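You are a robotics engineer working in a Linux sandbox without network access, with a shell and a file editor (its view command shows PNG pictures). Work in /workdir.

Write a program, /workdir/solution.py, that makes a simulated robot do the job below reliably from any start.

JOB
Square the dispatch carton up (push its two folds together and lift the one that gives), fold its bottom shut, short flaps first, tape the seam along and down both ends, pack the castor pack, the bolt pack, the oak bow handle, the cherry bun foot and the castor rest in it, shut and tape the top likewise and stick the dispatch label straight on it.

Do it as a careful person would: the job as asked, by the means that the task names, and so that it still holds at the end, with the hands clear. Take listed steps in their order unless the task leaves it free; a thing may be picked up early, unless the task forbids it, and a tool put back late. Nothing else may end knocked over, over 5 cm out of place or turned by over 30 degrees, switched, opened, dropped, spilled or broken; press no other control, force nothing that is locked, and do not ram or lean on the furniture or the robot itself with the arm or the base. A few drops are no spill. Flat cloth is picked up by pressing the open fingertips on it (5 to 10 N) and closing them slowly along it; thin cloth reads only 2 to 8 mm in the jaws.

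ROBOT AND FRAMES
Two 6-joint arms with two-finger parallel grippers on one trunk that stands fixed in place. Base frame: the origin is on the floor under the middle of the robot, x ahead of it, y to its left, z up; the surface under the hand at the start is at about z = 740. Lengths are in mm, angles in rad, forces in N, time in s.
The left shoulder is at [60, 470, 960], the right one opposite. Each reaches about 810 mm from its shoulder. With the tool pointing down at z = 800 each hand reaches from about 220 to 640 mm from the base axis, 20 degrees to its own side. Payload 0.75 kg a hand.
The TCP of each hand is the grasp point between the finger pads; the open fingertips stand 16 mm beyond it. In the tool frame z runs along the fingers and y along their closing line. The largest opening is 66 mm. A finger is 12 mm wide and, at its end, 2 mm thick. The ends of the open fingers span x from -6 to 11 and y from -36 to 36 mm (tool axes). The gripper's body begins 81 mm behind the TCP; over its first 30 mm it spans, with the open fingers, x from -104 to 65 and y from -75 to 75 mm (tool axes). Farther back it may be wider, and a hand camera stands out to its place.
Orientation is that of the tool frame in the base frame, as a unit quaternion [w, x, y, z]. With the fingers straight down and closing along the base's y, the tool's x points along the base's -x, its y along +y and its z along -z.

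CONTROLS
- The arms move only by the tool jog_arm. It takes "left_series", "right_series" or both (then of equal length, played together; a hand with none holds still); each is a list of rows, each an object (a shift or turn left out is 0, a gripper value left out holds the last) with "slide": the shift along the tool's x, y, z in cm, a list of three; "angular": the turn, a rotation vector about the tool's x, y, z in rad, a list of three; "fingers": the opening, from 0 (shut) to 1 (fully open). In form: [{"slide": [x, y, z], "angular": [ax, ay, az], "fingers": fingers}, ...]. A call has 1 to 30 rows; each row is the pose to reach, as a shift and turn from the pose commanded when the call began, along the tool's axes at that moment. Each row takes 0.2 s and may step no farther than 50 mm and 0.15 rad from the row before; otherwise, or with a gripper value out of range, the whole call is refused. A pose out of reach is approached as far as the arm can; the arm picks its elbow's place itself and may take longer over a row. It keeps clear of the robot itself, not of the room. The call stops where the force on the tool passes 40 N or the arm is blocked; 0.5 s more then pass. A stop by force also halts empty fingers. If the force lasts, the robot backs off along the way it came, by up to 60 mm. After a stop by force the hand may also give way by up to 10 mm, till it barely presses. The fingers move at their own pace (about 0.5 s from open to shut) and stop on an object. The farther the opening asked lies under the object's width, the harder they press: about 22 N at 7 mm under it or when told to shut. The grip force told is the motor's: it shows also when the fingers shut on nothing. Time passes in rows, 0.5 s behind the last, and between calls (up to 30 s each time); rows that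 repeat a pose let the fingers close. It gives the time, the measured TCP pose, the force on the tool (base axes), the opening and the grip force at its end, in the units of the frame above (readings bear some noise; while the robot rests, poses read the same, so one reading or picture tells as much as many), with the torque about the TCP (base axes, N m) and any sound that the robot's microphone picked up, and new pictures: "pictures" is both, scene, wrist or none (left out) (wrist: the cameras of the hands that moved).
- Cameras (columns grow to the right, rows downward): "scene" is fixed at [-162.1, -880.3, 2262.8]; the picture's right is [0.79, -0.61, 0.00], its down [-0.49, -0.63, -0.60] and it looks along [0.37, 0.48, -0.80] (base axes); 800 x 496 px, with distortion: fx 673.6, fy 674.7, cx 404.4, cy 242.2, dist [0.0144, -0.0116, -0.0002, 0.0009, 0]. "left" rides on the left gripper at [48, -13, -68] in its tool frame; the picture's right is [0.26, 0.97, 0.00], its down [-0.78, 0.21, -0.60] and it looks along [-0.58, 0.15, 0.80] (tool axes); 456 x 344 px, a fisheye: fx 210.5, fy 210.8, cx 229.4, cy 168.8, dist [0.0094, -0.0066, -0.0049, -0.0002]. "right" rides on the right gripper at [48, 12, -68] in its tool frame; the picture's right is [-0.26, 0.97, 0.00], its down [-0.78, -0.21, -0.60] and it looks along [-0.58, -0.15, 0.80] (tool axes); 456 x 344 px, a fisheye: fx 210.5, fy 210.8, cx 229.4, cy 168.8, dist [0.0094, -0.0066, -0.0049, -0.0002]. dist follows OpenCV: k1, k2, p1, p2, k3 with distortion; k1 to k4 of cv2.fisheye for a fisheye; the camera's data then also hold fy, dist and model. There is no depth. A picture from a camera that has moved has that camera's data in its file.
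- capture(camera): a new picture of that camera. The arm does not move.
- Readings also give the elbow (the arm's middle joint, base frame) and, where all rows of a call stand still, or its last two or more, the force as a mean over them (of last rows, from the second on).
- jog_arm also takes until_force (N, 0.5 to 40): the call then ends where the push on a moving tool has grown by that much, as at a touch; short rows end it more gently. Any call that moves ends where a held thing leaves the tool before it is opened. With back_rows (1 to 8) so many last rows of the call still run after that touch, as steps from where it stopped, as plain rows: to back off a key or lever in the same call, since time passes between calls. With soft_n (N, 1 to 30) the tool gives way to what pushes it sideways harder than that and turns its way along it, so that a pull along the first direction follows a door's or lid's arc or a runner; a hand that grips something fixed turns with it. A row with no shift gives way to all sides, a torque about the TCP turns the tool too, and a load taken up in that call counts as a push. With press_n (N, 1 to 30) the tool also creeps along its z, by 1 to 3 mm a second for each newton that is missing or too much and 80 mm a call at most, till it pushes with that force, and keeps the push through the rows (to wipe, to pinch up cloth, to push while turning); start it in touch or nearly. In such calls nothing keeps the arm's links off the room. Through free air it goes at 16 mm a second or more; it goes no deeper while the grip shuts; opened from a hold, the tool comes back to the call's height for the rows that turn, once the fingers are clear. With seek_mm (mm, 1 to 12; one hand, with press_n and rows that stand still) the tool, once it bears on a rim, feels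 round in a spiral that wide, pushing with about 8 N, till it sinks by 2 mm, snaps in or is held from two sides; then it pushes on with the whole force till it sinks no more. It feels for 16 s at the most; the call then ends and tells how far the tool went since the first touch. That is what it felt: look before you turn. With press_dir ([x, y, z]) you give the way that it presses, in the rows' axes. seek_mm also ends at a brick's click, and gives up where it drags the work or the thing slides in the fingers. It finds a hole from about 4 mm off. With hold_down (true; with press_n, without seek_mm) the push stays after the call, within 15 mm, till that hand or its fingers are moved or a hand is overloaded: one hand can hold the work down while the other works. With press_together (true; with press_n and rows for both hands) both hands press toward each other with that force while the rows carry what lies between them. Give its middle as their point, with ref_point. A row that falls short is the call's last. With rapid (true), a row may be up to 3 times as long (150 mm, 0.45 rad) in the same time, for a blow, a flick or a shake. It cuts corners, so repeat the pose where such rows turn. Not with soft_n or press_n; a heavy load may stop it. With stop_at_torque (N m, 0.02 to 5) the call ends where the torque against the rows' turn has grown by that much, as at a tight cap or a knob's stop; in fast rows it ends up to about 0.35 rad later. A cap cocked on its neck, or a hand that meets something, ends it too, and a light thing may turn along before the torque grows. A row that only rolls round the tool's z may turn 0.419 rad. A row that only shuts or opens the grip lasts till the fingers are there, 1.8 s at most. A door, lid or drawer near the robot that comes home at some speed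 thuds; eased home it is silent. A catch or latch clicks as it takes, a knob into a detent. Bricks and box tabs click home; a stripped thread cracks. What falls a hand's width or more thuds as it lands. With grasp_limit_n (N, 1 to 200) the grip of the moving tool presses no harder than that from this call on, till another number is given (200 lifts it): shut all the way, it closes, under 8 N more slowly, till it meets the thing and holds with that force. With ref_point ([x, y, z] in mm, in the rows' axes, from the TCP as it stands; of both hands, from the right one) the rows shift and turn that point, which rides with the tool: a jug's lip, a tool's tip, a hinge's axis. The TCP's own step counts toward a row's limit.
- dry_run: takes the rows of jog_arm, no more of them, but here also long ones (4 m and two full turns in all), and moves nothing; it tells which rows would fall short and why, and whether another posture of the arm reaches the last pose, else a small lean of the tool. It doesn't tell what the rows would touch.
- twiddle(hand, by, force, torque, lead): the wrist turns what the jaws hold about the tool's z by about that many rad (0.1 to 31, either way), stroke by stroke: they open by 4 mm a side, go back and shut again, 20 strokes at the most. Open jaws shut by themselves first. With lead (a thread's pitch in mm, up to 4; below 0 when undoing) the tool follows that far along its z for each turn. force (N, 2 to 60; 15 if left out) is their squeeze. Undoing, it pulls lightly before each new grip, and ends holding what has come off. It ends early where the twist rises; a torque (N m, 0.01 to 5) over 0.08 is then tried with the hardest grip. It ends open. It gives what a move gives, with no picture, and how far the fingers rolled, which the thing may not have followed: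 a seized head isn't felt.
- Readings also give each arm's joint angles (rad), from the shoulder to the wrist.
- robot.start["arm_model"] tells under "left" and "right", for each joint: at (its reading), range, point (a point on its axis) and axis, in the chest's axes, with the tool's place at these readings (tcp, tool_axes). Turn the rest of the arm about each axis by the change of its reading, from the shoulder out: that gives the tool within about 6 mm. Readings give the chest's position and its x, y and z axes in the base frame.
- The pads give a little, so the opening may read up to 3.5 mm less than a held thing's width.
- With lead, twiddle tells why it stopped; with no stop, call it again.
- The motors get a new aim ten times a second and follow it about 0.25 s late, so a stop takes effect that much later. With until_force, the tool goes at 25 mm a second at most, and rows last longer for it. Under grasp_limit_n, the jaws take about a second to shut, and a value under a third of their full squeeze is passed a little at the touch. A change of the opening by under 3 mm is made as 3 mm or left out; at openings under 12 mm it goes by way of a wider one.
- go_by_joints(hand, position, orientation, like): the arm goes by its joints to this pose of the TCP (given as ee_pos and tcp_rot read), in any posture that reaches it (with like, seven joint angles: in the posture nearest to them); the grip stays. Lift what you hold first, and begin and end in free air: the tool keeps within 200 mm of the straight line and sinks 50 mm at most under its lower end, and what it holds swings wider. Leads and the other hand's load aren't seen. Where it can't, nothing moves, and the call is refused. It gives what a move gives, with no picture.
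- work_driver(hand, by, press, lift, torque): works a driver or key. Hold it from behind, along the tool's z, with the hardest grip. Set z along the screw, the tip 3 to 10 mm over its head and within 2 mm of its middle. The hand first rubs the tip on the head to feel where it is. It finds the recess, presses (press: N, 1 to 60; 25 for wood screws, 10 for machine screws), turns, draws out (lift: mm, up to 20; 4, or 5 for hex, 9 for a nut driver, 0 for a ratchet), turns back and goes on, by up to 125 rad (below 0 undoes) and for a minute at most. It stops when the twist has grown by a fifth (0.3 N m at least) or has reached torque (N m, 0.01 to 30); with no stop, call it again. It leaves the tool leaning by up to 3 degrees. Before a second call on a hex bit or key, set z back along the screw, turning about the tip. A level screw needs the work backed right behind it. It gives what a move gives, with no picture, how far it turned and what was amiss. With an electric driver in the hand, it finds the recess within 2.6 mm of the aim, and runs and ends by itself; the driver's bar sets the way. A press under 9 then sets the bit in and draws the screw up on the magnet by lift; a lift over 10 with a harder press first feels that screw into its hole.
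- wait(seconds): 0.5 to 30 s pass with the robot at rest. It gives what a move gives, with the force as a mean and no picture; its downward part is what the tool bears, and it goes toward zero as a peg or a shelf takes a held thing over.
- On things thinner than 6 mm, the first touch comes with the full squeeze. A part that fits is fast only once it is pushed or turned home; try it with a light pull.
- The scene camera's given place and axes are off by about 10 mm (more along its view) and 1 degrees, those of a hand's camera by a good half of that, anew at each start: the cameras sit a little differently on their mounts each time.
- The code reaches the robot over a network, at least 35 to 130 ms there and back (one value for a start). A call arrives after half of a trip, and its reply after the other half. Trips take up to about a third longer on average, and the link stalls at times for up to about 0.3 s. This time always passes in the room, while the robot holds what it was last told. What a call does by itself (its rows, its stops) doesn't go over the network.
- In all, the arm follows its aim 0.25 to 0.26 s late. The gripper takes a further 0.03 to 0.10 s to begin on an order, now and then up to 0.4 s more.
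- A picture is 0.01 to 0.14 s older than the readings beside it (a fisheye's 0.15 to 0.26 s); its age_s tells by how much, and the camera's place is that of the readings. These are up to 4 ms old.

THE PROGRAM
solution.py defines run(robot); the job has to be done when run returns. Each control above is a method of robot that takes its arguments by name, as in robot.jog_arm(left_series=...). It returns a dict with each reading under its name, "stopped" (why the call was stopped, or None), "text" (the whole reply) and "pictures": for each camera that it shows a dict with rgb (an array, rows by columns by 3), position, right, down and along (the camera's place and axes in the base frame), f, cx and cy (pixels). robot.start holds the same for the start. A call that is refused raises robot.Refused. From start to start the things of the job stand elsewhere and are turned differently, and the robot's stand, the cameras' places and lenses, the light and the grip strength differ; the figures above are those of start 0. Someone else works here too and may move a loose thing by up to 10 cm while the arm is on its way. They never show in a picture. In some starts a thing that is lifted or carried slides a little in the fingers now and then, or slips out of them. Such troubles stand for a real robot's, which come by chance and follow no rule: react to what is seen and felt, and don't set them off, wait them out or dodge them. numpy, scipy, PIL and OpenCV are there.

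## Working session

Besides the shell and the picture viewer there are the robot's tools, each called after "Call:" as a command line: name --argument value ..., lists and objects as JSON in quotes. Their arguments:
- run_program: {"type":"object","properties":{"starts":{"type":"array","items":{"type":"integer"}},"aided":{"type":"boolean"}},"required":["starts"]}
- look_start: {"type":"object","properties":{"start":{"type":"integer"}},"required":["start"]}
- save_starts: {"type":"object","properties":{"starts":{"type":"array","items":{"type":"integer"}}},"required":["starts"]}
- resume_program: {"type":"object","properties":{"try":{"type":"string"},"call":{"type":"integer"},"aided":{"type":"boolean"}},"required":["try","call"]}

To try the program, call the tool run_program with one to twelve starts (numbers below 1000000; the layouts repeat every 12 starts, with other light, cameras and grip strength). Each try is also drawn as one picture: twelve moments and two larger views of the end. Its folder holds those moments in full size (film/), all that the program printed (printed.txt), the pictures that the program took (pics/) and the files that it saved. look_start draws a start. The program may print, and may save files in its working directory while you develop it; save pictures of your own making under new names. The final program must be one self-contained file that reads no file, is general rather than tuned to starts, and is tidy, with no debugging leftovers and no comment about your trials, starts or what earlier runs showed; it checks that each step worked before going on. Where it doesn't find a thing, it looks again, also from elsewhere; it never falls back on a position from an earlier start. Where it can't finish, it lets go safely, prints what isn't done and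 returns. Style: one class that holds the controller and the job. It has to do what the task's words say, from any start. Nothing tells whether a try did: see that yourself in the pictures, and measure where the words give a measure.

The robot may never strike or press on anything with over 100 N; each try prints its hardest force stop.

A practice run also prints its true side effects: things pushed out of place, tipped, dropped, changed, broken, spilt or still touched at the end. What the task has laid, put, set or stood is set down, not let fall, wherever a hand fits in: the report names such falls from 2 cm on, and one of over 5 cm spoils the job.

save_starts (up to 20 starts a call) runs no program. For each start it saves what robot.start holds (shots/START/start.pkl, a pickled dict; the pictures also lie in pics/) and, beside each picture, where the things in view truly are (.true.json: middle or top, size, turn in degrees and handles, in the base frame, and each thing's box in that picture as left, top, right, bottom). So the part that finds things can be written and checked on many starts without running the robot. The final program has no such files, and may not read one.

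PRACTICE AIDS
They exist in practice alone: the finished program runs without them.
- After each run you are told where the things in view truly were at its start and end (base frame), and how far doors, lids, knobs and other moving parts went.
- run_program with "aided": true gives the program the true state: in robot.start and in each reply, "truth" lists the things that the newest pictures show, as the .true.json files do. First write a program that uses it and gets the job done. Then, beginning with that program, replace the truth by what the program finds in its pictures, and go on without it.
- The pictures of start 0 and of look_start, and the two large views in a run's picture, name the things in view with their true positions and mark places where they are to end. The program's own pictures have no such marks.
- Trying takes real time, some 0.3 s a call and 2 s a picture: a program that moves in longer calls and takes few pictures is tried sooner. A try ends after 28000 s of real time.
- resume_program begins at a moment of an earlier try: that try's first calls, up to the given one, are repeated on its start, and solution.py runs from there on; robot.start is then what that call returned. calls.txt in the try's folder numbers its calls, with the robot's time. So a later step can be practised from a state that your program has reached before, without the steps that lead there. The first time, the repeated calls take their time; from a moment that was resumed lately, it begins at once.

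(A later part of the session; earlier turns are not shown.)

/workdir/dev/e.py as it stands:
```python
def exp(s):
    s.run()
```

```bash
cd /workdir; ls; wc -l dev/p?.py dev/e0.py dev/e.py dev/zdev.py; cat dev/p0.py
```

```text
__pycache__
dev
pics
runs
shots
solution.py
start0
  435 dev/p0.py
  311 dev/p1.py
  179 dev/p2.py
  140 dev/p3.py
  154 dev/p4.py
  156 dev/p5.py
  180 dev/p6.py
   74 dev/p7.py
   86 dev/p8.py
   27 dev/e0.py
    2 dev/e.py
  112 dev/zdev.py
 1856 total
"""Square up, tape, pack, close and label a dispatch carton with two soft arms."""
from typing import NamedTuple

import cv2
import numpy as np
from scipy.ndimage import gaussian_filter, map_coordinates
from scipy.optimize import least_squares
from scipy.spatial.transform import Rotation


# ---------------------------------------------------------------- geometry (mm, degrees)

def vec(*a):
    return np.array(a, float)


def norm(v):
    return float(np.linalg.norm(v))


def unit(v):
    return np.asarray(v, float) / norm(v)


def sind(d):
    return np.sin(np.radians(d))


def cosd(d):
    return np.cos(np.radians(d))


def wrap(a, period=360.0):
    return (a + period / 2) % period - period / 2


def heading(v):
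    return float(np.degrees(np.arctan2(v[1], v[0])))


def rot(v):
    """Rotation matrix of a rotation vector in radians."""
    return cv2.Rodrigues(np.asarray(v, float))[0]


def rotvec(R):
    return Rotation.from_matrix(R).as_rotvec()


def Rx(d):
    return rot([np.radians(d), 0, 0])


def Ry(d):
    return rot([0, np.radians(d), 0])


def Rz(d):
    return rot([0, 0, np.radians(d)])


def axes(z, y):
    """Orientation with this z axis and its y axis as near to y as can be."""
    z = unit(z)
    y = unit(y - z * np.dot(y, z))
    return np.column_stack([np.cross(y, z), y, z])


X, Y, Z = np.eye(3)
DOWN = axes(-Z, Y)
TABLE = 740.0


def leaning(head, lean, roll=0):
    """Tool tipped from straight down toward a heading; at roll 0 its camera is underneath."""
    return Rz(head) @ Ry(-lean) @ DOWN @ Rz(roll)


# ---------------------------------------------------------------- the arms

HANDS = ("left", "right")
SIDE = {"left": 1, "right": -1}
UPPER_ARM, FOREARM, HAND, ELBOW_BEND, TIP = 305.9, 300.0, 200.0, 0.1965, 16.0
FULL_OPEN = 66.0
JOINT_LOW = vec(-3.054, -1.815, 0.3, -3.054, -1.833, -3.054)
JOINT_HIGH = vec(3.054, 1.222, 3.107, 3.054, 2.199, 3.054)
STIFFNESS = vec(72, 250, 227, 70, 160, 22)                  # N m / rad
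FRICTION = np.radians([0.25, 0.6, 0.58, 0.25, 0.18, 0.4])   # lag behind the command
SAG = np.radians([0, 0.13, 0.15, 0.85, 0.5, 0])             # per N m of own weight
FLEX = np.radians([0, 0, 0, 1.1, 0.5, 0])                   # per N m, unseen by the motors
HAND_OUTLINE = np.array([(x, y * s, z) for s in (-1, 1) for x, y, z in (
    (0, 36, 16), (0, 45, -35), (0, 75, -81), (0, 75, -115), (-104, 25, -81), (-104, 25, -125),
    (65, 25, -65), (65, 25, -110), (0, 35, -200))], float)


def shoulder(hand):
    return vec(60, 470 * SIDE[hand], 960)


def forward(hand, q):
    """TCP, tool axes, Jacobian (m, rad) and the joint torques of the arm's own weight."""
    s, base = -SIDE[hand], shoulder(hand)
    waist = rot([0, 0, s * q[0]])
    elbow = base + waist @ rot([0, q[1] + ELBOW_BEND, 0])[:, 2] * UPPER_ARM
    fore = waist @ rot([0, q[1] + q[2], 0])
    wrist = elbow + fore[:, 2] * FOREARM
    rolled = fore @ rot([0, 0, s * q[3]])
    bent = rolled @ rot([0, q[4], 0])
    R = bent @ rot([0, 0, s * q[5]])
    p = wrist + HAND * R[:, 2]
    axis = np.array([s * Z, waist[:, 1], waist[:, 1], s * fore[:, 2], rolled[:, 1], s * R[:, 2]])
    pivot = np.array([base, base, elbow, wrist, wrist, wrist])
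    lever = np.cross(axis, p - pivot) / 1000
    weight = np.zeros(6)
    for newton, place, n in ((8, (base + elbow) / 2, 2), (9, (elbow + wrist) / 2, 3),
                             (9, wrist + 70 * R[:, 2], 6)):
        arm = (place - pivot[:n]) / 1000
        weight[:n] -= newton * (axis[:n, 0] * arm[:, 1] - axis[:n, 1] * arm[:, 0])
    return p, R, np.hstack([lever, axis]).T, weight


def inverse(hand, p, R):
    """Joint angles of both wrist postures; none when the pose is out of reach."""
    s = -SIDE[hand]
    w = p - HAND * R[:, 2] - shoulder(hand)
    d = norm(w)
    if not 60 < d < UPPER_ARM + FOREARM - 0.5:
        return []
    yaw, pitch = np.arctan2(w[1], w[0]), np.arctan2(np.hypot(w[0], w[1]), w[2])
    a = pitch - np.arccos((UPPER_ARM ** 2 + d * d - FOREARM ** 2) / (2 * UPPER_ARM * d))
    b = pitch + np.arccos((FOREARM ** 2 + d * d - UPPER_ARM ** 2) / (2 * FOREARM * d))
    M = (rot([0, 0, yaw]) @ rot([0, b, 0])).T @ R
    bend = np.arccos(np.clip(M[2, 2], -1, 1))
    roll, spin = np.arctan2(M[1, 2], M[0, 2]), np.arctan2(M[2, 1], -M[2, 0])
    return [vec(s * yaw, a - ELBOW_BEND, b - a + ELBOW_BEND, s * wrap(roll + k, 2 * np.pi),
                sign * bend, s * wrap(spin + k, 2 * np.pi)) for sign, k in ((1, 0), (-1, np.pi))]


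def joint_margin(q):
    return float(np.min(np.minimum(q - JOINT_LOW, JOINT_HIGH - q)))


def gap(points, place, bulk):
    """How far points stay from a block on the table: half length, half width and height."""
    return np.max(np.abs((points - vec(*place[:2], TABLE)) @ Rz(place[2])) - bulk, 1).min()


def at_tip(p, R, *rest):
    """Waypoint that puts the fingertips, not the TCP, at p."""
    return (p - TIP * R[:, 2], R, *rest)


# ---------------------------------------------------------------- pictures

def project(cam, points):
    """Pixels of points in a fisheye picture; cam holds the lens, the place p and the axes R."""
    c = (np.asarray(points, float) - cam["p"]) @ cam["R"]
    r = np.hypot(c[..., 0], c[..., 1]) + 1e-9
    t = np.minimum(np.arctan2(r, c[..., 2]), 1.5)
    k, t2 = cam["dist"], t * t
    s = np.where(t < 1.3, t * (1 + t2 * (k[0] + t2 * (k[1] + t2 * (k[2] + t2 * k[3])))), 2 * t) / r
    return np.stack([cam["f"] * s * c[..., 0] + cam["cx"], cam["fy"] * s * c[..., 1] + cam["cy"]], -1)


def sample(image, uv, order=1):
    return map_coordinates(image, [uv[..., 1], uv[..., 0]], order=order, cval=0)


def edge_points(edges, spacing):
    """Points, directions and outward normals along edges (from, to, outward)."""
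    rows = []
    for a, b, out in edges:
        n = max(2, round(norm(b - a) / spacing))
        rows += [(a + (b - a) * (k + 0.5) / n, unit(b - a), out) for k in range(n)]
    return tuple(np.array(rows).transpose(1, 0, 2))


def edge_normals(cam, P, T, N):
    u = project(cam, P)
    t = project(cam, P + T) - u
    n = np.stack([-t[..., 1], t[..., 0]], -1) / (np.linalg.norm(t, axis=-1, keepdims=True) + 1e-9)
    return u, n * np.sign(((project(cam, P + N) - u) * n).sum(-1, keepdims=True))


def find_edges(cam, image, mask, P, T, N, reach, least=12):
    """Where the image falls off most steeply, within reach pixels across each edge point."""
    u, n = edge_normals(cam, P, T, N)
    s = np.arange(-reach - 1.5, reach + 1.6, 0.5)
    uv = u[:, None] + s[None, :, None] * n[:, None]
    v, m = sample(image, uv), sample(mask, uv, 0) > 0
    fall = (v[:, :-4] - v[:, 4:]) * (m[:, :-4] & m[:, 4:])
    s = s[2:-2]
    k = np.clip((fall * (1 - 0.3 * (s / reach) ** 2)).argmax(1), 1, len(s) - 2)
    a, b, c = (fall[np.arange(len(k)), k + d] for d in (-1, 0, 1))
    shift = s[k] + np.clip(0.25 * (a - c) / np.minimum(a - 2 * b + c, -1e-6), -0.5, 0.5)
    seen = m[:, m.shape[1] // 2]
    return u + shift[:, None] * n, n, seen & (b > least) & (a > 0) & (c > 0), seen


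def fill(cam, solids, grow=0):
    """Mask of convex solids, each given by its corners."""
    mask = np.zeros(cam["rgb"].shape[:2], np.uint8)
    k = np.linspace(0, 1, 5)[:, None, None, None]
    for corners in solids:
        corners = np.asarray(corners, float)
        uv = project(cam, corners[None, None] * k + corners[None, :, None] * (1 - k)).reshape(-1, 2)
        cv2.fillConvexPoly(mask, cv2.convexHull(np.round(uv * 8).astype(np.int32)), 1, shift=3)
    return cv2.dilate(mask, np.ones((2 * grow + 1,) * 2, np.uint8)) > 0


def nudged(cam, x):
    """The camera shifted by x[:3] mm and turned by x[3:] mrad."""
    return dict(cam, p=cam["p"] + x[:3], R=rot(x[3:] / 1000) @ cam["R"])


def grid(*ranges):
    return np.stack(np.meshgrid(*ranges, indexing="ij"), -1).reshape(-1, len(ranges))


def contrast(cam, image, mask, P, T, N, step):
    """Mean fall of the image across edge points; P may hold many guesses at once."""
    u, n = edge_normals(cam, P, T, N)
    a, b = u - step * n, u + step * n
    return ((sample(image, a) - sample(image, b)) * sample(mask, a, 0) * sample(mask, b, 0)).mean(-1)


def resect(cam, image, mask, model, reaches, spread):
    """Camera pose that lays a model's edges on the picture, its information matrix, and the
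    share of the edge points in view that agree."""
    P, T, N = model
    x = np.zeros(6)
    for reach in reaches:
        U, n, ok, seen = find_edges(nudged(cam, x), image, mask, P, T, N, reach)
        fit = least_squares(
            lambda x: np.r_[((project(nudged(cam, x), P[ok]) - U[ok]) * n[ok]).sum(1), x / spread * reach / 6],
            x, loss="cauchy", f_scale=reach / 5, max_nfev=15)
        x = fit.x
    J = fit.jac[:-6]
    return nudged(cam, x), J.T @ J, np.sum(np.abs(fit.fun[:-6]) < 1) / max(seen.sum(), 40)


def tinted(rgb, tint, blur=0.6):
    """A picture's channels mixed so that one colour stands out."""
    return gaussian_filter(rgb @ vec(*tint), blur)


def outline(cam, solids, spacing):
    """Points on the silhouette of convex solids: the weights that mix the solids' corners into
    them, their directions and their outward normals."""
    def seen(points):
        local = (points - cam["p"]) @ facing
        return local[:, :2] / np.maximum(local[:, 2:], 1)

    corners, first, hulls, rows = np.vstack(solids), 0, [], []
    facing = axes(corners.mean(0) - cam["p"], cam["R"][:, 1])
    for solid in solids:
        hull = first + cv2.convexHull(seen(solid).astype(np.float32), returnPoints=False)[:, 0]
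        first += len(solid)
        ring = seen(corners[hull])
        out = (np.roll(ring, -1, 0) - ring) @ [[0, -1], [1, 0]]
        out /= np.linalg.norm(out, axis=1, keepdims=True) + 1e-9
        hulls.append((out, (out * ring).sum(1)))
        ahead = spacing / 2
        for a, b, normal in zip(hull, np.roll(hull, -1), out):
            length = norm(corners[b] - corners[a])
            marks = np.arange(ahead, length, spacing)
            rows += [(a, b, mark / length, *normal) for mark in marks]
            ahead += len(marks) * spacing - length
    rows = np.array(rows)
    A, B = np.eye(first)[rows[:, :2].astype(int).T]
    W, N = A + rows[:, 2:3] * (B - A), rows[:, 3:] @ facing[:, :2].T
    free = np.all([(seen(W @ corners + N * step) @ out.T > limit).any(1)
                   for out, limit in hulls for step in (0.2, 5)], 0)
    T = (B - A) @ corners
    return W[free], (T / np.linalg.norm(T, axis=1, keepdims=True))[free], N[free]


def search(cams, model, x, tint, span, turns):
    """Shift and turn a model (x begins with x, y and turn) till its silhouette roughly fits."""
    shifts = grid(*[np.linspace(-span, span, 13)] * 2, [0])
    images = [tinted(cam["rgb"], tint, 1 + span / 40) for cam in cams]
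    best = []
    for turn in turns:
        solids, score = model(x + turn * np.eye(len(x))[2]), 0
        for cam, image in zip(cams, images):
            W, T, N = outline(cam, solids, 6 + span / 5)
            score += contrast(cam, np.minimum(image, 110), cam["mask"], W @ np.vstack(solids) + shifts[:, None],
                              T, N, 2 + span / 15)
        best.append((score.max(), *shifts[score.argmax(), :2], turn))
    return x + np.r_[max(best)[1:], np.zeros(len(x) - 3)]


def fit(cams, model, x, tint, spread, reaches=(8, 4, 3), spacing=7):
    """Parameters that lay a model's silhouette on the pictures, and the share that agrees."""
    images, start = [tinted(cam["rgb"], tint) for cam in cams], x
    for reach in reaches:
        solids, found, count = model(x), [], 0
        for cam, image in zip(cams, images):
            W, T, N = outline(cam, solids, spacing)
            U, n, ok, seen = find_edges(cam, image, cam["mask"], W @ np.vstack(solids), T, N, reach)
            found.append((cam, W[ok], U[ok], n[ok]))
            count += max(seen.sum(), len(W) / 3)

        def misses(x, found=found):
            corners = np.vstack(model(x))
            return np.concatenate([((project(cam, W @ corners) - U) * n).sum(1) for cam, W, U, n in found])

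        x = least_squares(lambda x: np.r_[misses(x), (x - start) / spread], x, loss="cauchy",
                          f_scale=reach / 3, max_nfev=10).x
    return x, np.sum(np.abs(misses(x)) < 2) / count


# ---------------------------------------------------------------- the things

LENGTH, WIDTH, HEIGHT, FLAP, BOARD = 240.0, 170.0, 101.0, 85.0, 3.5
REACH = 136.0                       # from the walls' middle to the edge of a straight flap
CENTRE_HEIGHT = {0: 53.0, 90: 88.5, 180: REACH, 270: 88.5}      # by the roll about the seam
TAN = (1, 0, -1)
VIEWS = ((320, 170, 1130, 0), (300, 170, 1010, -70), (340, 120, 1030, -50), (470, 260, 1020, 5),
         (430, 290, 960, 10), (460, 280, 1000, 85), (290, 240, 1150, 105))     # eye and heading
MIDDLE = vec(390, -10, 90)          # x, y and heading of the seam where the carton is turned over
BENCH = vec(425, -75, 135)          # and where it is taped


def block(a, b, c):
    return grid([-a / 2, a / 2], [-b / 2, b / 2], [0, c])


def lathe(*rings):
    return np.array([(r * cosd(a), r * sind(a), z) for r, z in rings for a in range(0, 360, 15)])


def lying(shape, x, height=TABLE):
    return [solid @ Rz(x[2]).T + vec(x[0], x[1], height) for solid in shape]


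class Item(NamedTuple):
    """A thing to pack: its solids, its colour, its width in the fingers, its place in the carton
    (along, across, up from the floor), and the hand's lean that keeps it between the short flaps."""
    name: str
    shape: list
    tint: tuple
    grip: float
    place: tuple
    lean: float = 12

    @property
    def size(self):
        return np.ptp(np.vstack(self.shape), axis=0)

    @property
    def round(self):
        return self.size[0] < 1.2 * self.size[1]


# Tall things stay in the middle, since the short flaps dip into both ends when they are creased.
ITEMS = (Item("castor pack", [block(85, 45, 34)], (-0.7, 1.4, -0.7), 44, (0, -60, 0)),
         Item("bolt pack", [block(75, 48, 30)], (-1, 0, 1), 47, (-6, 2, 0)),
         Item("oak bow handle", [block(110, 14, 12) + 18 * Z, *(block(16, 16, 18) + s * X for s in (-40, 40))],
              TAN, 14, (0, 56, 0)),
         Item("cherry bun foot", [lathe((20, 0), (27, 10), (27, 20), (22, 38))], (1.3, -2, 0.7), 53, (0, 0, 30)),
         Item("castor rest", [lathe((25, 0), (24, 19))], (0.25, 0.25, 0), 48, (68, 0, 0), -15))
FLOOR = 7.5

# The tape gun about the place where it is gripped: ahead, toward the roll's side, and across.
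GUN = [lathe((53.8, -22), (53.8, 28.5)) + vec(75, 26, 0), block(127, 19, 34) + vec(-49.5, 0, -17)]
ROLLER, HANDLE = vec(180, -33, 0), 22.0
GUN_OUTLINE = np.array([(u, v, w) for u, v in ((191, -44), (75, 79), (130, 27), (20, 27), (-115, 0))
                        for w in (-29, 29)], float)
LABEL, LABEL_HEIGHT, WHITE = vec(114, 76), 815.0, (0, 0, 0.5)
PINCH, LABEL_ACROSS = 14.0, 43.0    # how far the fingers reach onto it, and its place beside the seam


def gun_solids(x):
    return lying(GUN, x, TABLE + 29)


def label_solids(x):
    return lying([block(*LABEL, 0.5)], x, LABEL_HEIGHT)


def finger_edges():
    edges = []
    for s in (-1, 1):
        edges += [(vec(-1, 33 * s, 16), vec(7, 33 * s, 16), Z)] * 4
        edges += [(vec(-3, 33 * s, 16), vec(-12, 33 * s, -34), -X),
                  (vec(8, 35 * s, 16), vec(20, 46 * s, -34), vec(1, s, 0))]
    return edge_points(edges, 2.6)


def finger_solids(opening):
    rings = [(17, -4, 9, 3), (-40, -14, 24, 17), (-52, -16, 28, 40), (-85, -20, 28, 40)]
    return [[(x, s * (opening / 2 + y), z) for z, x0, x1, thick in pair for x in (x0, x1) for y in (0, thick)]
            for s in (-1, 1) for pair in zip(rings, rings[1:])]


def flat_edges():
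    """Outline of the flat carton about the middle of the wall that it lies on."""
    edges = [(vec(-45, 120, 3.5), vec(45, 120, 3.5), Y), (vec(-45, -290, 12), vec(45, -290, 12), -Y)]
    for s in (-1, 1):
        edges += [(vec(136 * s, -285, 13.5), vec(136 * s, -55, 13.5), s * X),
                  (vec(136 * s, -42, 3.5), vec(136 * s, 115, 3.5), s * X),
                  (vec(55 * s, 118, 3.5), vec(131 * s, 118, 3.5), Y),
                  (vec(55 * s, -288, 13.5), vec(131 * s, -288, 13.5), -Y)]
    return edge_points(edges, 7)


def flat_solids(x):
    """The carton on its front wall: x, y, turn and the angle to which its end walls have risen."""
    rise = vec(-WIDTH * cosd(x[3]), WIDTH * sind(x[3]))
    section = ((119, 0), (119, 7), (-119, 0), rise + (-119, 0), rise + (-119, 7), rise + (119, 7))
    return lying([np.array([(a, *point) for a in (-REACH, REACH) for point in section])], x)


def carton(x, roll, bends):
    """Solids of the opened carton. x holds x, y, the seam's heading and the angle by which it is
    racked; bends holds the angles of the short and long flaps, of the bottom and of the top."""
    solids = [block(LENGTH + 2 * BOARD, WIDTH + 2 * BOARD, HEIGHT) - HEIGHT / 2 * Z]
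    for end, (short, long) in zip((-1, 1), bends):
        flaps = (block(BOARD, WIDTH - 4, FLAP) @ Ry(short) + vec((LENGTH + BOARD) / 2, 0, 47),
                 block(LENGTH - 4, BOARD, FLAP) @ Rx(-long) + vec(0, (WIDTH + BOARD) / 2, 51))
        solids += [flap * (side, side, end) for flap in flaps for side in (-1, 1)]
    shape = Rz(x[2]) @ Rx(roll) @ (np.eye(3) + sind(x[3]) * np.outer(X, Y))
    return [solid @ shape.T + vec(x[0], x[1], TABLE + CENTRE_HEIGHT[roll]) for solid in solids]


def placed(model, p, R):
    P, T, N = model
    return P @ R.T + p, T @ R.T, N @ R.T


class Trouble(Exception):
    """A step could not be done."""
```

```bash
cd /workdir; cat dev/p1.py dev/p2.py
```

```text
class CartonJob:
    """The controller of both arms and the job that they do."""

    def __init__(self, robot):
        self.robot = robot
        self.now = dict(robot.start)
        self.offset = {h: np.zeros(6) for h in HANDS}     # joint zeros, rad
        self.mount = {h: np.zeros(6) for h in HANDS}      # camera mount errors, mm and mrad
        self.lead = {h: np.zeros(6) for h in HANDS}       # friction that is being made up for
        self.trim = {h: np.zeros(6) for h in HANDS}
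        self.load = {h: None for h in HANDS}              # weight in N and its place in the tool
        self.carried = {h: [] for h in HANDS}             # outline of the load, in the tool
        self.contact = {h: np.zeros(3) for h in HANDS}    # where in the tool a push acts
        self.box = vec(440, -40, 90)                      # x, y and heading of the carton's seam
        self.rack = 0.0                                   # by how much it is out of square
        self.roll = None                                  # about the seam; 0 is upright, None flat
        self.bends = np.zeros((2, 2))                     # bottom and top: short and long flaps
        self.former = None                                # roll and bends before an unchecked step
        self.flat = None                                  # the carton's pose while it is flat
        self.gun = self.gun_grip = self.gun_rest = None   # its roller in the tool, its slip, its place
        self.label_roll = 0                               # of the hand that holds the label
        self.spots = {}                                   # where the items were last seen
        self.heard = []                                   # the sounds so far
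        self.lens, self.sent, self.plan, self.goal = {}, {}, {}, {}
        for h in HANDS:
            self.lens[h] = self.as_view(h, robot.start["pictures"][h])
            self.take_as_is(h)
        self.init_job()

    # ------------------------------------------------------------ readings

    def read_pose(self, h):
        w, x, y, z = self.now[h + "_tcp_rot"]
        return vec(*self.now[h + "_ee_pos"]), Rotation.from_quat([x, y, z, w]).as_matrix()

    def read_joints(self, h):
        told = np.delete(vec(*self.now[h + "_joint angles"]), 2)
        return self.nearest(h, *self.read_pose(h), told, strict=False)

    def joints(self, h):
        q = self.read_joints(h)
        return q + self.offset[h] + FLEX * forward(h, q)[3]

    def pose(self, h):
        """Where the TCP truly is."""
        return forward(h, self.joints(h))[:2]

    def tip(self, h):
        p, R = self.pose(h)
        return p + TIP * R[:, 2]

    def width(self, h):
        return float(self.now[h + "_grip_width"])

    def force(self, h):
        return vec(*self.now[h + "_force"])

    def holds(self, h):
        return len(self.carried[h]) > 0

    def forget_load(self, h):
        self.load[h], self.carried[h], self.contact[h] = None, [], np.zeros(3)

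    def on_box(self, point):
        """A point in the standing carton's frame: along the seam, across it and over the rim."""
        return Rz(-self.box[2]) @ (point - vec(*self.box[:2], TABLE + self.rim))

    @property
    def rim(self):
        """Height of the standing carton's upper flaps when they are shut."""
        return CENTRE_HEIGHT[self.roll] + 51

    @property
    def upper(self):
        """Which end of the standing carton is up: 0 the bottom, 1 the top."""
        return int(self.roll == 0)

    @property
    def solids(self):
        return carton(np.r_[self.box, self.rack], self.roll, self.bends)

    @property
    def bulk(self):
        """Half length, half width and height of the room that the carton takes."""
        if self.roll is None:
            return np.zeros(3)
        return np.abs((np.vstack(self.solids) - vec(*self.box[:2], TABLE)) @ Rz(self.box[2])).max(0)

    # ------------------------------------------------------------ motion

    @staticmethod
    def nearest(h, p, R, q, strict=True):
        found = [q + wrap(k - q, 2 * np.pi) for k in inverse(h, p, R)]
        if found:
            return min(found, key=lambda k: np.abs(k - q).sum())
        if strict:
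            raise Trouble(f"the {h} hand cannot reach {np.round(p)}")
        return q

    def take_as_is(self, h):
        """After a stop the robot holds the measured pose: plan on from there."""
        q = self.read_joints(h)
        self.sent[h] = forward(h, q - SAG * forward(h, q)[3])[:2]
        self.plan[h] = self.joints(h)
        opening = self.goal[h][2] if h in self.goal else FULL_OPEN
        self.goal[h] = (*self.pose(h), opening, np.zeros(3))
        self.lead[h] = np.zeros(6)

    def command(self, h, q, push):
        """The pose to ask for so that the soft joints come to q and the tool pushes so."""
        _, R, J, weight = forward(h, q)
        self.lead[h] = np.clip(self.lead[h] + 3 * (q - self.plan[h]), -FRICTION, FRICTION)
        self.plan[h] = q
        wrench = np.r_[push, np.cross(R @ self.contact[h], push) / 1000]
        if self.load[h]:
            newton, place = self.load[h]
            wrench = wrench + newton * np.r_[Z, np.cross(R @ place, Z) / 1000]
        q = q - self.offset[h] - (FLEX + SAG) * weight + J.T @ wrench / STIFFNESS
        q = np.clip(q + self.lead[h] + self.trim[h], JOINT_LOW + 0.02, JOINT_HIGH - 0.02)
        return forward(h, q)[:2]

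    def call(self, name, **args):
        try:
            reply = getattr(self.robot, name)(**args)
        except self.robot.Refused as refusal:
            raise Trouble(f"a move was refused: {refusal}") from refusal
        self.now.update(reply)
        self.heard += (reply.get("heard") or "").split(", ")
        return reply

    def play(self, paths, hold=0, **options):
        """Run rows (p, R, opening, push) of true poses."""
        count = max(len(path) for path in paths.values()) + hold
        solved = {}
        for h, path in paths.items():
            q, solved[h] = self.plan[h], []
            for way in path + path[-1:] * (count - len(path)):
                q = self.nearest(h, way[0], way[1], q)
                if joint_margin(q - self.offset[h]) < -0.03:
                    raise Trouble(f"the {h} arm cannot turn far enough at {np.round(way[0])}")
                solved[h].append((q, way))
        rows = {h: [] for h in paths}
        last = {h: self.sent[h] for h in paths}
        for k in range(count):
            poses = {h: self.command(h, solved[h][k][0], solved[h][k][1][3]) for h in paths}
            n = max(self.steps(last[h], poses[h], 49, 0.148) for h in paths)
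            for h in paths:
                self.goal[h] = solved[h][k][1]
                rows[h] += [(*self.between(last[h], poses[h], (i + 1) / n), self.goal[h][2])
                            for i in range(n)]
            last = poses
        for k in range(0, len(next(iter(rows.values()))), 30):
            series = {}
            for h in paths:
                p0, R0 = self.sent[h]
                series[h + "_series"] = [
                    {"slide": (R0.T @ (p - p0) / 10).tolist(), "angular": rotvec(R0.T @ R).tolist(),
                     "fingers": float(np.clip(g / FULL_OPEN, 0, 1))} for p, R, g in rows[h][k:k + 30]]
            reply = self.call("jog_arm", **series, **options)
            for h in paths:
                self.sent[h] = rows[h][k:k + 30][-1][:2]
            if reply["stopped"]:
                for h in paths:
                    self.take_as_is(h)
                raise Trouble(f"a move was stopped: {reply['stopped']}")
        for h in paths:
            self.plan[h] = self.nearest(h, *self.goal[h][:2], self.joints(h))

    @staticmethod
    def steps(a, b, shift, turn):
        return max(1, int(np.ceil(max(norm(b[0] - a[0]) / shift, norm(rotvec(b[1] @ a[1].T)) / turn))))

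    @staticmethod
    def between(a, b, k):
        return a[0] + k * (b[0] - a[0]), rot(k * rotvec(b[1] @ a[1].T)) @ a[1]

    def move(self, ways, step=36, **options):
        """Straight lines through waypoints (p, R, opening, push); the hands keep in step.
        An opening that is left out stays as it is, a push that is left out is none."""
        paths, last = {h: [] for h in ways}, {h: self.goal[h] for h in ways}
        for k in range(max(len(w) for w in ways.values())):
            ahead = {}
            for h, w in ways.items():
                p, R, g, push = (*w[min(k, len(w) - 1)], None, None)[:4]
                ahead[h] = (vec(*p), R, last[h][2] if g is None else g,
                            np.zeros(3) if push is None else vec(*push))
            n = max(max(self.steps(last[h], ahead[h], step, min(0.12, step / 150)),
                        int(norm(ahead[h][3] - last[h][3]) * 2 / step)) for h in ways)
            for h, (_, _, g, push) in ahead.items():
                paths[h] += [(*self.between(last[h], ahead[h], i / n), g,
                              last[h][3] + (push - last[h][3]) * i / n) for i in range(1, n + 1)]
            last = ahead
        return self.play(paths, **options)

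    def make_up(self, h, along=(1, 1, 0)):
        """Add what the hand has fallen short of its goal to all further commands."""
        miss = (self.goal[h][0] - self.pose(h)[0]) * along / 1000
        self.trim[h] += np.linalg.lstsq(forward(h, self.plan[h])[2], np.r_[miss, 0, 0, 0], rcond=0.02)[0]

    def posture(self, h, ways):
        """How well the arm can run through poses, the joint angles to begin with, and how far
        the joints then stay from their limits."""
        best, route = (-10.0, None, -9.0), ways[:1]
        for a, b in zip(ways, ways[1:]):
            n = self.steps(a, b, 60, 0.2)
            route += [self.between(a, b, k / n) for k in range(1, n + 1)]
        for first in inverse(h, *ways[0][:2]):
            q, margin = first, 0.25
            for way in route:
                reached = self.nearest(h, way[0], way[1], q, strict=False)
                margin, q = min(margin, joint_margin(reached - self.offset[h]) - 9 * (reached is q)), reached
            merit = margin - 0.3 * (margin < 0) - 0.03 * np.abs(first - self.plan[h]).max() - 0.02 * abs(first[3])
            best = max(best, (merit, first, margin), key=lambda b: b[0])
        return best

    def clearance(self, h, postures):
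        """How far a hand and what it carries stay from the carton and the things on the table."""
        shape = np.vstack([HAND_OUTLINE, *self.carried[h]])
        points = np.vstack([p + shape @ R.T for p, R, _, _ in (forward(h, q) for q in postures)])
        return min(gap(points, self.box, self.bulk), points[:, 2].min() - TABLE - 65)

    def swing(self, ways, **options):
        """Go through free air, along lines of the joints that arch over what is in the way,
        to each hand's first waypoint, in the posture that suits the further ones."""
        arcs, n = {}, 1
        for h, way in ways.items():
            start, end = self.plan[h], self.posture(h, way)[1]
            if end is None or joint_margin(end - self.offset[h]) < -0.03:
                raise Trouble(f"the {h} hand cannot reach {np.round(way[0][0])}")
            wanted = min(25, self.clearance(h, (start, end)) - 3)
            for arch in np.arange(0, 0.61, 0.1):
                def arc(k, start=start, end=end, arch=arch):
                    return start + (end - start) * k - vec(0, arch, 0, 0, 0, 0) * np.sin(np.pi * k)
                if self.clearance(h, map(arc, np.linspace(0, 1, 16))) > wanted:
                    break
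            probe = [forward(h, arc(k / 8)) for k in range(9)]
            n = max(n, int(np.abs(end - start).max() / 0.2) + 1,
                    *(-(-self.steps(a, b, 44 / 20, 0.135 / 20) * 8 // 20) for a, b in zip(probe, probe[1:])))
            arcs[h] = arc, (*way[0], self.goal[h][2])[2]
        return self.play({h: [(*forward(h, arc(k / n))[:2], opening, np.zeros(3)) for k in range(1, n + 1)]
                          for h, (arc, opening) in arcs.items()}, **options)

    def draw_back(self):
        """Raise both hands out of whatever they are at."""
        for h in HANDS:
            self.trim[h], self.plan[h] = np.zeros(6), self.joints(h)
        for _ in range(3):
            paths = {}
            for h in HANDS:
                q = self.plan[h]
                paths[h] = [(*forward(h, q)[:2], self.goal[h][2], np.zeros(3))] * 2
                while paths[h][-1][0][2] < 1090 and len(paths[h]) < 30:
                    p, R, *rest = paths[h][-1]
                    up = self.nearest(h, p + 20 * Z, R, q, strict=False)
                    straight = joint_margin(up) > 0.05 and 0 < np.abs(up - q).max() < 0.2
                    q = up if straight else q - vec(0, 0.05, 0, 0, 0, 0)
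                    paths[h].append((*forward(h, q)[:2], *rest))
            try:
                return self.play(paths)
            except Trouble:
                pass

    def insist(self, step, *args, tries=3):
        """Do a step; where it goes wrong, draw back and begin it anew."""
        for left in reversed(range(tries)):
            try:
                return step(*args)
            except Trouble as trouble:
                self.P('  !!', step.__name__, trouble)
                self.draw_back()
                if not left:
                    raise
                self.find_box()

    def grip(self, openings, rows=3, **options):
        return self.play({h: [(*self.goal[h][:2], g, self.goal[h][3])] * rows
                          for h, g in openings.items()}, **options)

    def jump(self, h, p, R):
        """The robot's own joint move, which also makes the commanded pose known."""
        q = self.posture(h, [(p, R)])[1]
        self.sent[h] = self.command(h, q, np.zeros(3))
        self.goal[h] = (p, R, self.goal[h][2], np.zeros(3))
        x, y, z, w = Rotation.from_matrix(self.sent[h][1]).as_quat().tolist()
        reply = self.call("go_by_joints", hand=h, position=self.sent[h][0].tolist(),
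                          orientation=[w, x, y, z], like=np.insert(q, 2, 0).tolist())
        if reply["stopped"]:
            self.take_as_is(h)

    # ------------------------------------------------------------ cameras

    def as_view(self, h, picture):
        p, R = self.read_pose(h)
        view = {k: picture[k] for k in ("rgb", "f", "fy", "cx", "cy", "dist")}
        looks = np.array([picture["right"], picture["down"], picture["along"]], float).T
        u, _, w = np.linalg.svd(R.T @ looks)
        q = self.read_joints(h)
        view.update(hand=h, q=q + FLEX * forward(h, q)[3], opening=self.width(h),
                    seat=(R.T @ (vec(*picture["position"]) - p), u @ w))
        return view

    def look(self, h):
        return self.as_view(h, self.call("capture", camera=h)["pictures"][h])

    def view_pose(self, h, target, eye, head, up=10):
        """Tool pose that has the camera at eye, with target a little over the picture's middle
        and the picture's lower edge toward the heading."""
        place, looks = self.lens[h]["seat"]
        R = axes(target - eye, Rz(head) @ X) @ Rx(-up) @ looks.T
        return eye - R @ place, R

    def seat(self, view, mount=None):
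        """The camera in its tool's frame."""
        cam = dict(view, p=view["seat"][0], R=view["seat"][1])
        return nudged(cam, self.mount[view["hand"]] if mount is None else mount)

    def camera(self, view, offset=None, mount=None):
        """The camera in the base frame."""
        h = view["hand"]
        p, R = forward(h, view["q"] + (self.offset[h] if offset is None else offset))[:2]
        cam = self.seat(view, mount)
        return dict(cam, p=p + R @ cam["p"], R=R @ cam["R"])

    def clear_part(self, view):
        """The part of a picture that is inside the lens circle and not behind the fingers."""
        v, u = np.indices(view["rgb"].shape[:2])
        lit = np.hypot(u - view["cx"], v - view["cy"]) < 1.04 * view["f"]
        return (lit & ~fill(self.seat(view), finger_solids(view["opening"]), 3)).astype(float)

    # ------------------------------------------------------------ calibration

    def find_fingers(self, views):
        """Camera place in the tool, from the open fingers, which stay dark in all pictures."""
        image = -gaussian_filter(np.max([v["rgb"][..., 0] for v in views], 0).astype(float), 0.6)
        cam, (P, T, N), mask = self.seat(views[0], np.zeros(6)), finger_edges(), np.ones_like(image)
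        shifts = grid(*[np.arange(-16, 16.1, 2)] * 3)
        best = shifts[contrast(cam, image, mask, P[::3] - shifts[:, None], T[::3], N[::3], 3).argmax()]
        return resect(nudged(cam, np.r_[best, 0, 0, 0]), image, mask, (P, T, N), (6, 4, 2),
                      vec(5, 5, 5, 10, 10, 10))

    def find_flat(self, view):
        """Rough x, y and turn of the flat carton anywhere on the table."""
        cam, image, mask = self.camera(view), tinted(view["rgb"], TAN), self.clear_part(view)
        image = gaussian_filter(np.clip(image, 0, 110), 3)
        spots = grid(np.arange(250, 650, 12), np.arange(-200, 280, 12), [TABLE])
        best = []
        for turn in range(-48, 49, 6):
            P, T, N = placed([a[::3] for a in flat_edges()], 0, Rz(turn))
            score = contrast(cam, image, mask, P + spots[:, None], T, N, 6)
            best.append((score.max(), *spots[score.argmax()][:2], turn))
        return vec(*max(best)[1:])

    def sight_flat(self, view, flat):
        """The camera's pose as the flat carton shows it, in the carton's frame."""
        cam, image, mask = self.camera(view), tinted(view["rgb"], TAN), self.clear_part(view)
        C = Rz(flat[2])
        cam.update(p=C.T @ (cam["p"] - vec(*flat[:2], TABLE)), R=C.T @ cam["R"])
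        P, T, N = (a[::2] for a in flat_edges())
        turns = grid(*[np.arange(-175, 176, 35)] * 3)
        turned = np.einsum("kji,nj->kni", Rotation.from_rotvec(turns / 1000).as_matrix(), P - cam["p"])
        score = contrast(cam, gaussian_filter(np.clip(image, 0, 110), 2), mask, turned + cam["p"], T, N, 5)
        return max((resect(nudged(cam, np.r_[0, 0, 0, turns[k]]), image, mask, flat_edges(),
                           (12, 8, 4, 3), vec(15, 15, 15, 50, 50, 50)) for k in np.argsort(-score)[:3]),
                   key=lambda sight: sight[2])

    def adjust(self, fingers, sights, flat):
        """Joint zeros, camera mounts and the carton's place that suit all sightings best."""
        def whiten(information, spread):
            covariance = np.linalg.inv(information + 1e-6 * np.eye(6)) + np.diag(spread ** 2)
            return np.linalg.inv(np.linalg.cholesky(covariance))

        def miss(cam, seen, p=0, C=np.eye(3)):
            return np.r_[C.T @ (cam["p"] - p) - seen["p"], rotvec(C.T @ cam["R"] @ seen["R"].T) * 1000]

        tips = {h: whiten(fingers[h][1], vec(0.7, 0.7, 0.7, 4, 4, 4)) for h in HANDS}
        weights = [whiten(sight[1], vec(2, 2, 2, 5, 5, 5)) for sight in sights]
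        spread = np.tile(np.r_[np.radians([1.5, 1.2, 1.2, 3, 3, 3]) * 1000, 5, 5, 5, 10, 10, 10], 2)

        def errors(x):
            own = dict(zip(HANDS, x[:24].reshape(2, 2, 6)))
            out = [x[:24] / spread, (x[24:] - flat) / 500]
            out += [tips[h] @ miss(self.seat(fingers[h][0], own[h][1]), fingers[h][0]) for h in HANDS]
            for (seen, _, _), weight in zip(sights, weights):
                zeros, mount = own[seen["hand"]]
                out.append(weight @ miss(self.camera(seen, zeros / 1000, mount), seen,
                                        vec(*x[24:26], TABLE), Rz(x[26])))
            return np.concatenate(out)

        start = np.concatenate([np.r_[self.offset[h] * 1000, self.mount[h]] for h in HANDS] + [flat])
        fit = least_squares(errors, start, loss="soft_l1", f_scale=2, max_nfev=8, diff_step=None)
        for h, (zeros, mount) in zip(HANDS, fit.x[:24].reshape(2, 2, 6)):
            self.offset[h], self.mount[h] = zeros / 1000, mount
        return fit.x[24:], np.abs(fit.fun[39:]).reshape(-1, 6).max(1)

    def calibrate_from(self, views):
        fingers = {h: self.find_fingers([v for v in views if v["hand"] == h]) for h in HANDS}
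        flat, _ = self.adjust(fingers, [], np.zeros(3))
        flat, sights, misfit = self.find_flat(views[0]), [], [np.inf]
        for view in views:
            sight = self.sight_flat(view, flat)
            if sight[2] > 0.6:
                sights.append(sight)
                flat, misfit = self.adjust(fingers, sights, flat)
        if any(sum(s[0]["hand"] == h for s in sights) < 3 for h in HANDS) or np.median(misfit) > 3:
            return None
        return flat

    def calibrate(self):
        """Look at the flat carton from several sides: that gives its place and the arms' errors."""
        for h in HANDS:
            try:
                self.jump(h, self.pose(h)[0] + 30 * Z, DOWN)
            except Trouble:
                pass
        target = vec(440, -40, TABLE)
        for higher in (0, 25, -20):
            views = []
            for pair in zip(VIEWS, VIEWS[::-1]):
                self.swing({h: [self.view_pose(h, target, vec(x, y * SIDE[h], z + higher), head * SIDE[h])]
                            for h, (x, y, z, head) in zip(HANDS, pair)}, hold=1)
                views += [self.look(h) for h in HANDS]
                if len(views) == 2:
                    flat = self.find_flat(views[0])
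                    target[:2] = np.clip(flat[:2] - 85 * Rz(flat[2])[:2, 1], (360, -100), (520, 10))
            flat = self.calibrate_from(views)
            if flat is not None:
                return flat
        raise Trouble("the flat carton was not found")


    # ------------------------------------------------------------ looking

    def sight(self, h):
        view = self.look(h)
        return dict(self.camera(view), mask=self.clear_part(view))

    def peek(self, target, eyes, up=15):
        """Pictures of a target from each hand's eye point, with the hand turned as suits its arm."""
        def pose(h):
            poses = [self.view_pose(h, target, eyes[h], head, up) for head in range(-135, 136, 15)]
            return max(poses, key=lambda pose: self.posture(h, [pose])[0] - 0.1 * pose[1][2, 2] + min(
                0, gap(pose[0] + HAND_OUTLINE @ pose[1].T, self.box, self.bulk) - 40) / 50)

        self.swing({h: [(*pose(h), self.goal[h][2] if self.holds(h) else FULL_OPEN)] for h in eyes}, hold=1)
        return [self.sight(h) for h in eyes]

    def match_box(self, cams, roll, bends):
        """The pose at which the carton in a given state suits the pictures best, and how well."""
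        def model(x):
            return carton(x, roll, bends)

        best = (np.r_[self.box, self.rack], 0)
        for span, turn in ((30, 8), (120, 32)):
            x = search(cams, model, np.r_[self.box, self.rack], TAN, span, np.linspace(-turn, turn, 9))
            x = search(cams, model, x, TAN, 18, (-4, -2, 0, 2, 4))
            loose = 0.1 if bends[0, 1] > 80 else 10
            best = max(best, fit(cams, model, x, TAN, vec(30, 30, 10, loose)), key=lambda b: b[1])
            if best[1] > 0.7:
                break
        self.showfit(cams, model, best)
        return best

    def expect(self, roll, end=0, bends=None):
        """Note the state that a step is about to give the carton; the next look has to confirm it."""
        self.former = self.former or (self.roll, self.bends.copy())
        self.roll = roll
        if bends:
            self.bends[end] = bends

    def fit_box(self, cams):
        """Bring what is known of the carton into line with pictures; tells whether they show it."""
        state = self.roll, self.bends
        x, share = self.match_box(cams, *state)
        if self.former and share < 0.85:
            other, rival = self.match_box(cams, *self.former)
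            if rival > share + 0.03:
                x, share, state = other, rival, self.former
        if share > 0.55:
            self.box, self.rack, (self.roll, self.bends), self.former = x[:3], x[3], state, None
        return share > 0.55

    def find_box(self):
        """Look at the carton with the empty hands; tells whether it is as and where it was expected."""
        box, roll, bends = self.box, self.roll, self.bends.copy()
        for back, side, high in ((70, 200, 170), (20, 260, 120), (120, 240, 200)):
            top = vec(*np.clip(self.box[:2], (350, -110), (480, 60)), TABLE + self.bulk[2])
            eyes = {h: top + vec(-back, side * SIDE[h], high) for h in HANDS if not self.holds(h)}
            if self.fit_box(self.peek(top - self.bulk[2] / 2 * Z, eyes)):
                return self.roll == roll and (self.bends == bends).all() and norm(self.box[:2] - box[:2]) < 22
        raise Trouble("the carton is not where and how it should be")
```

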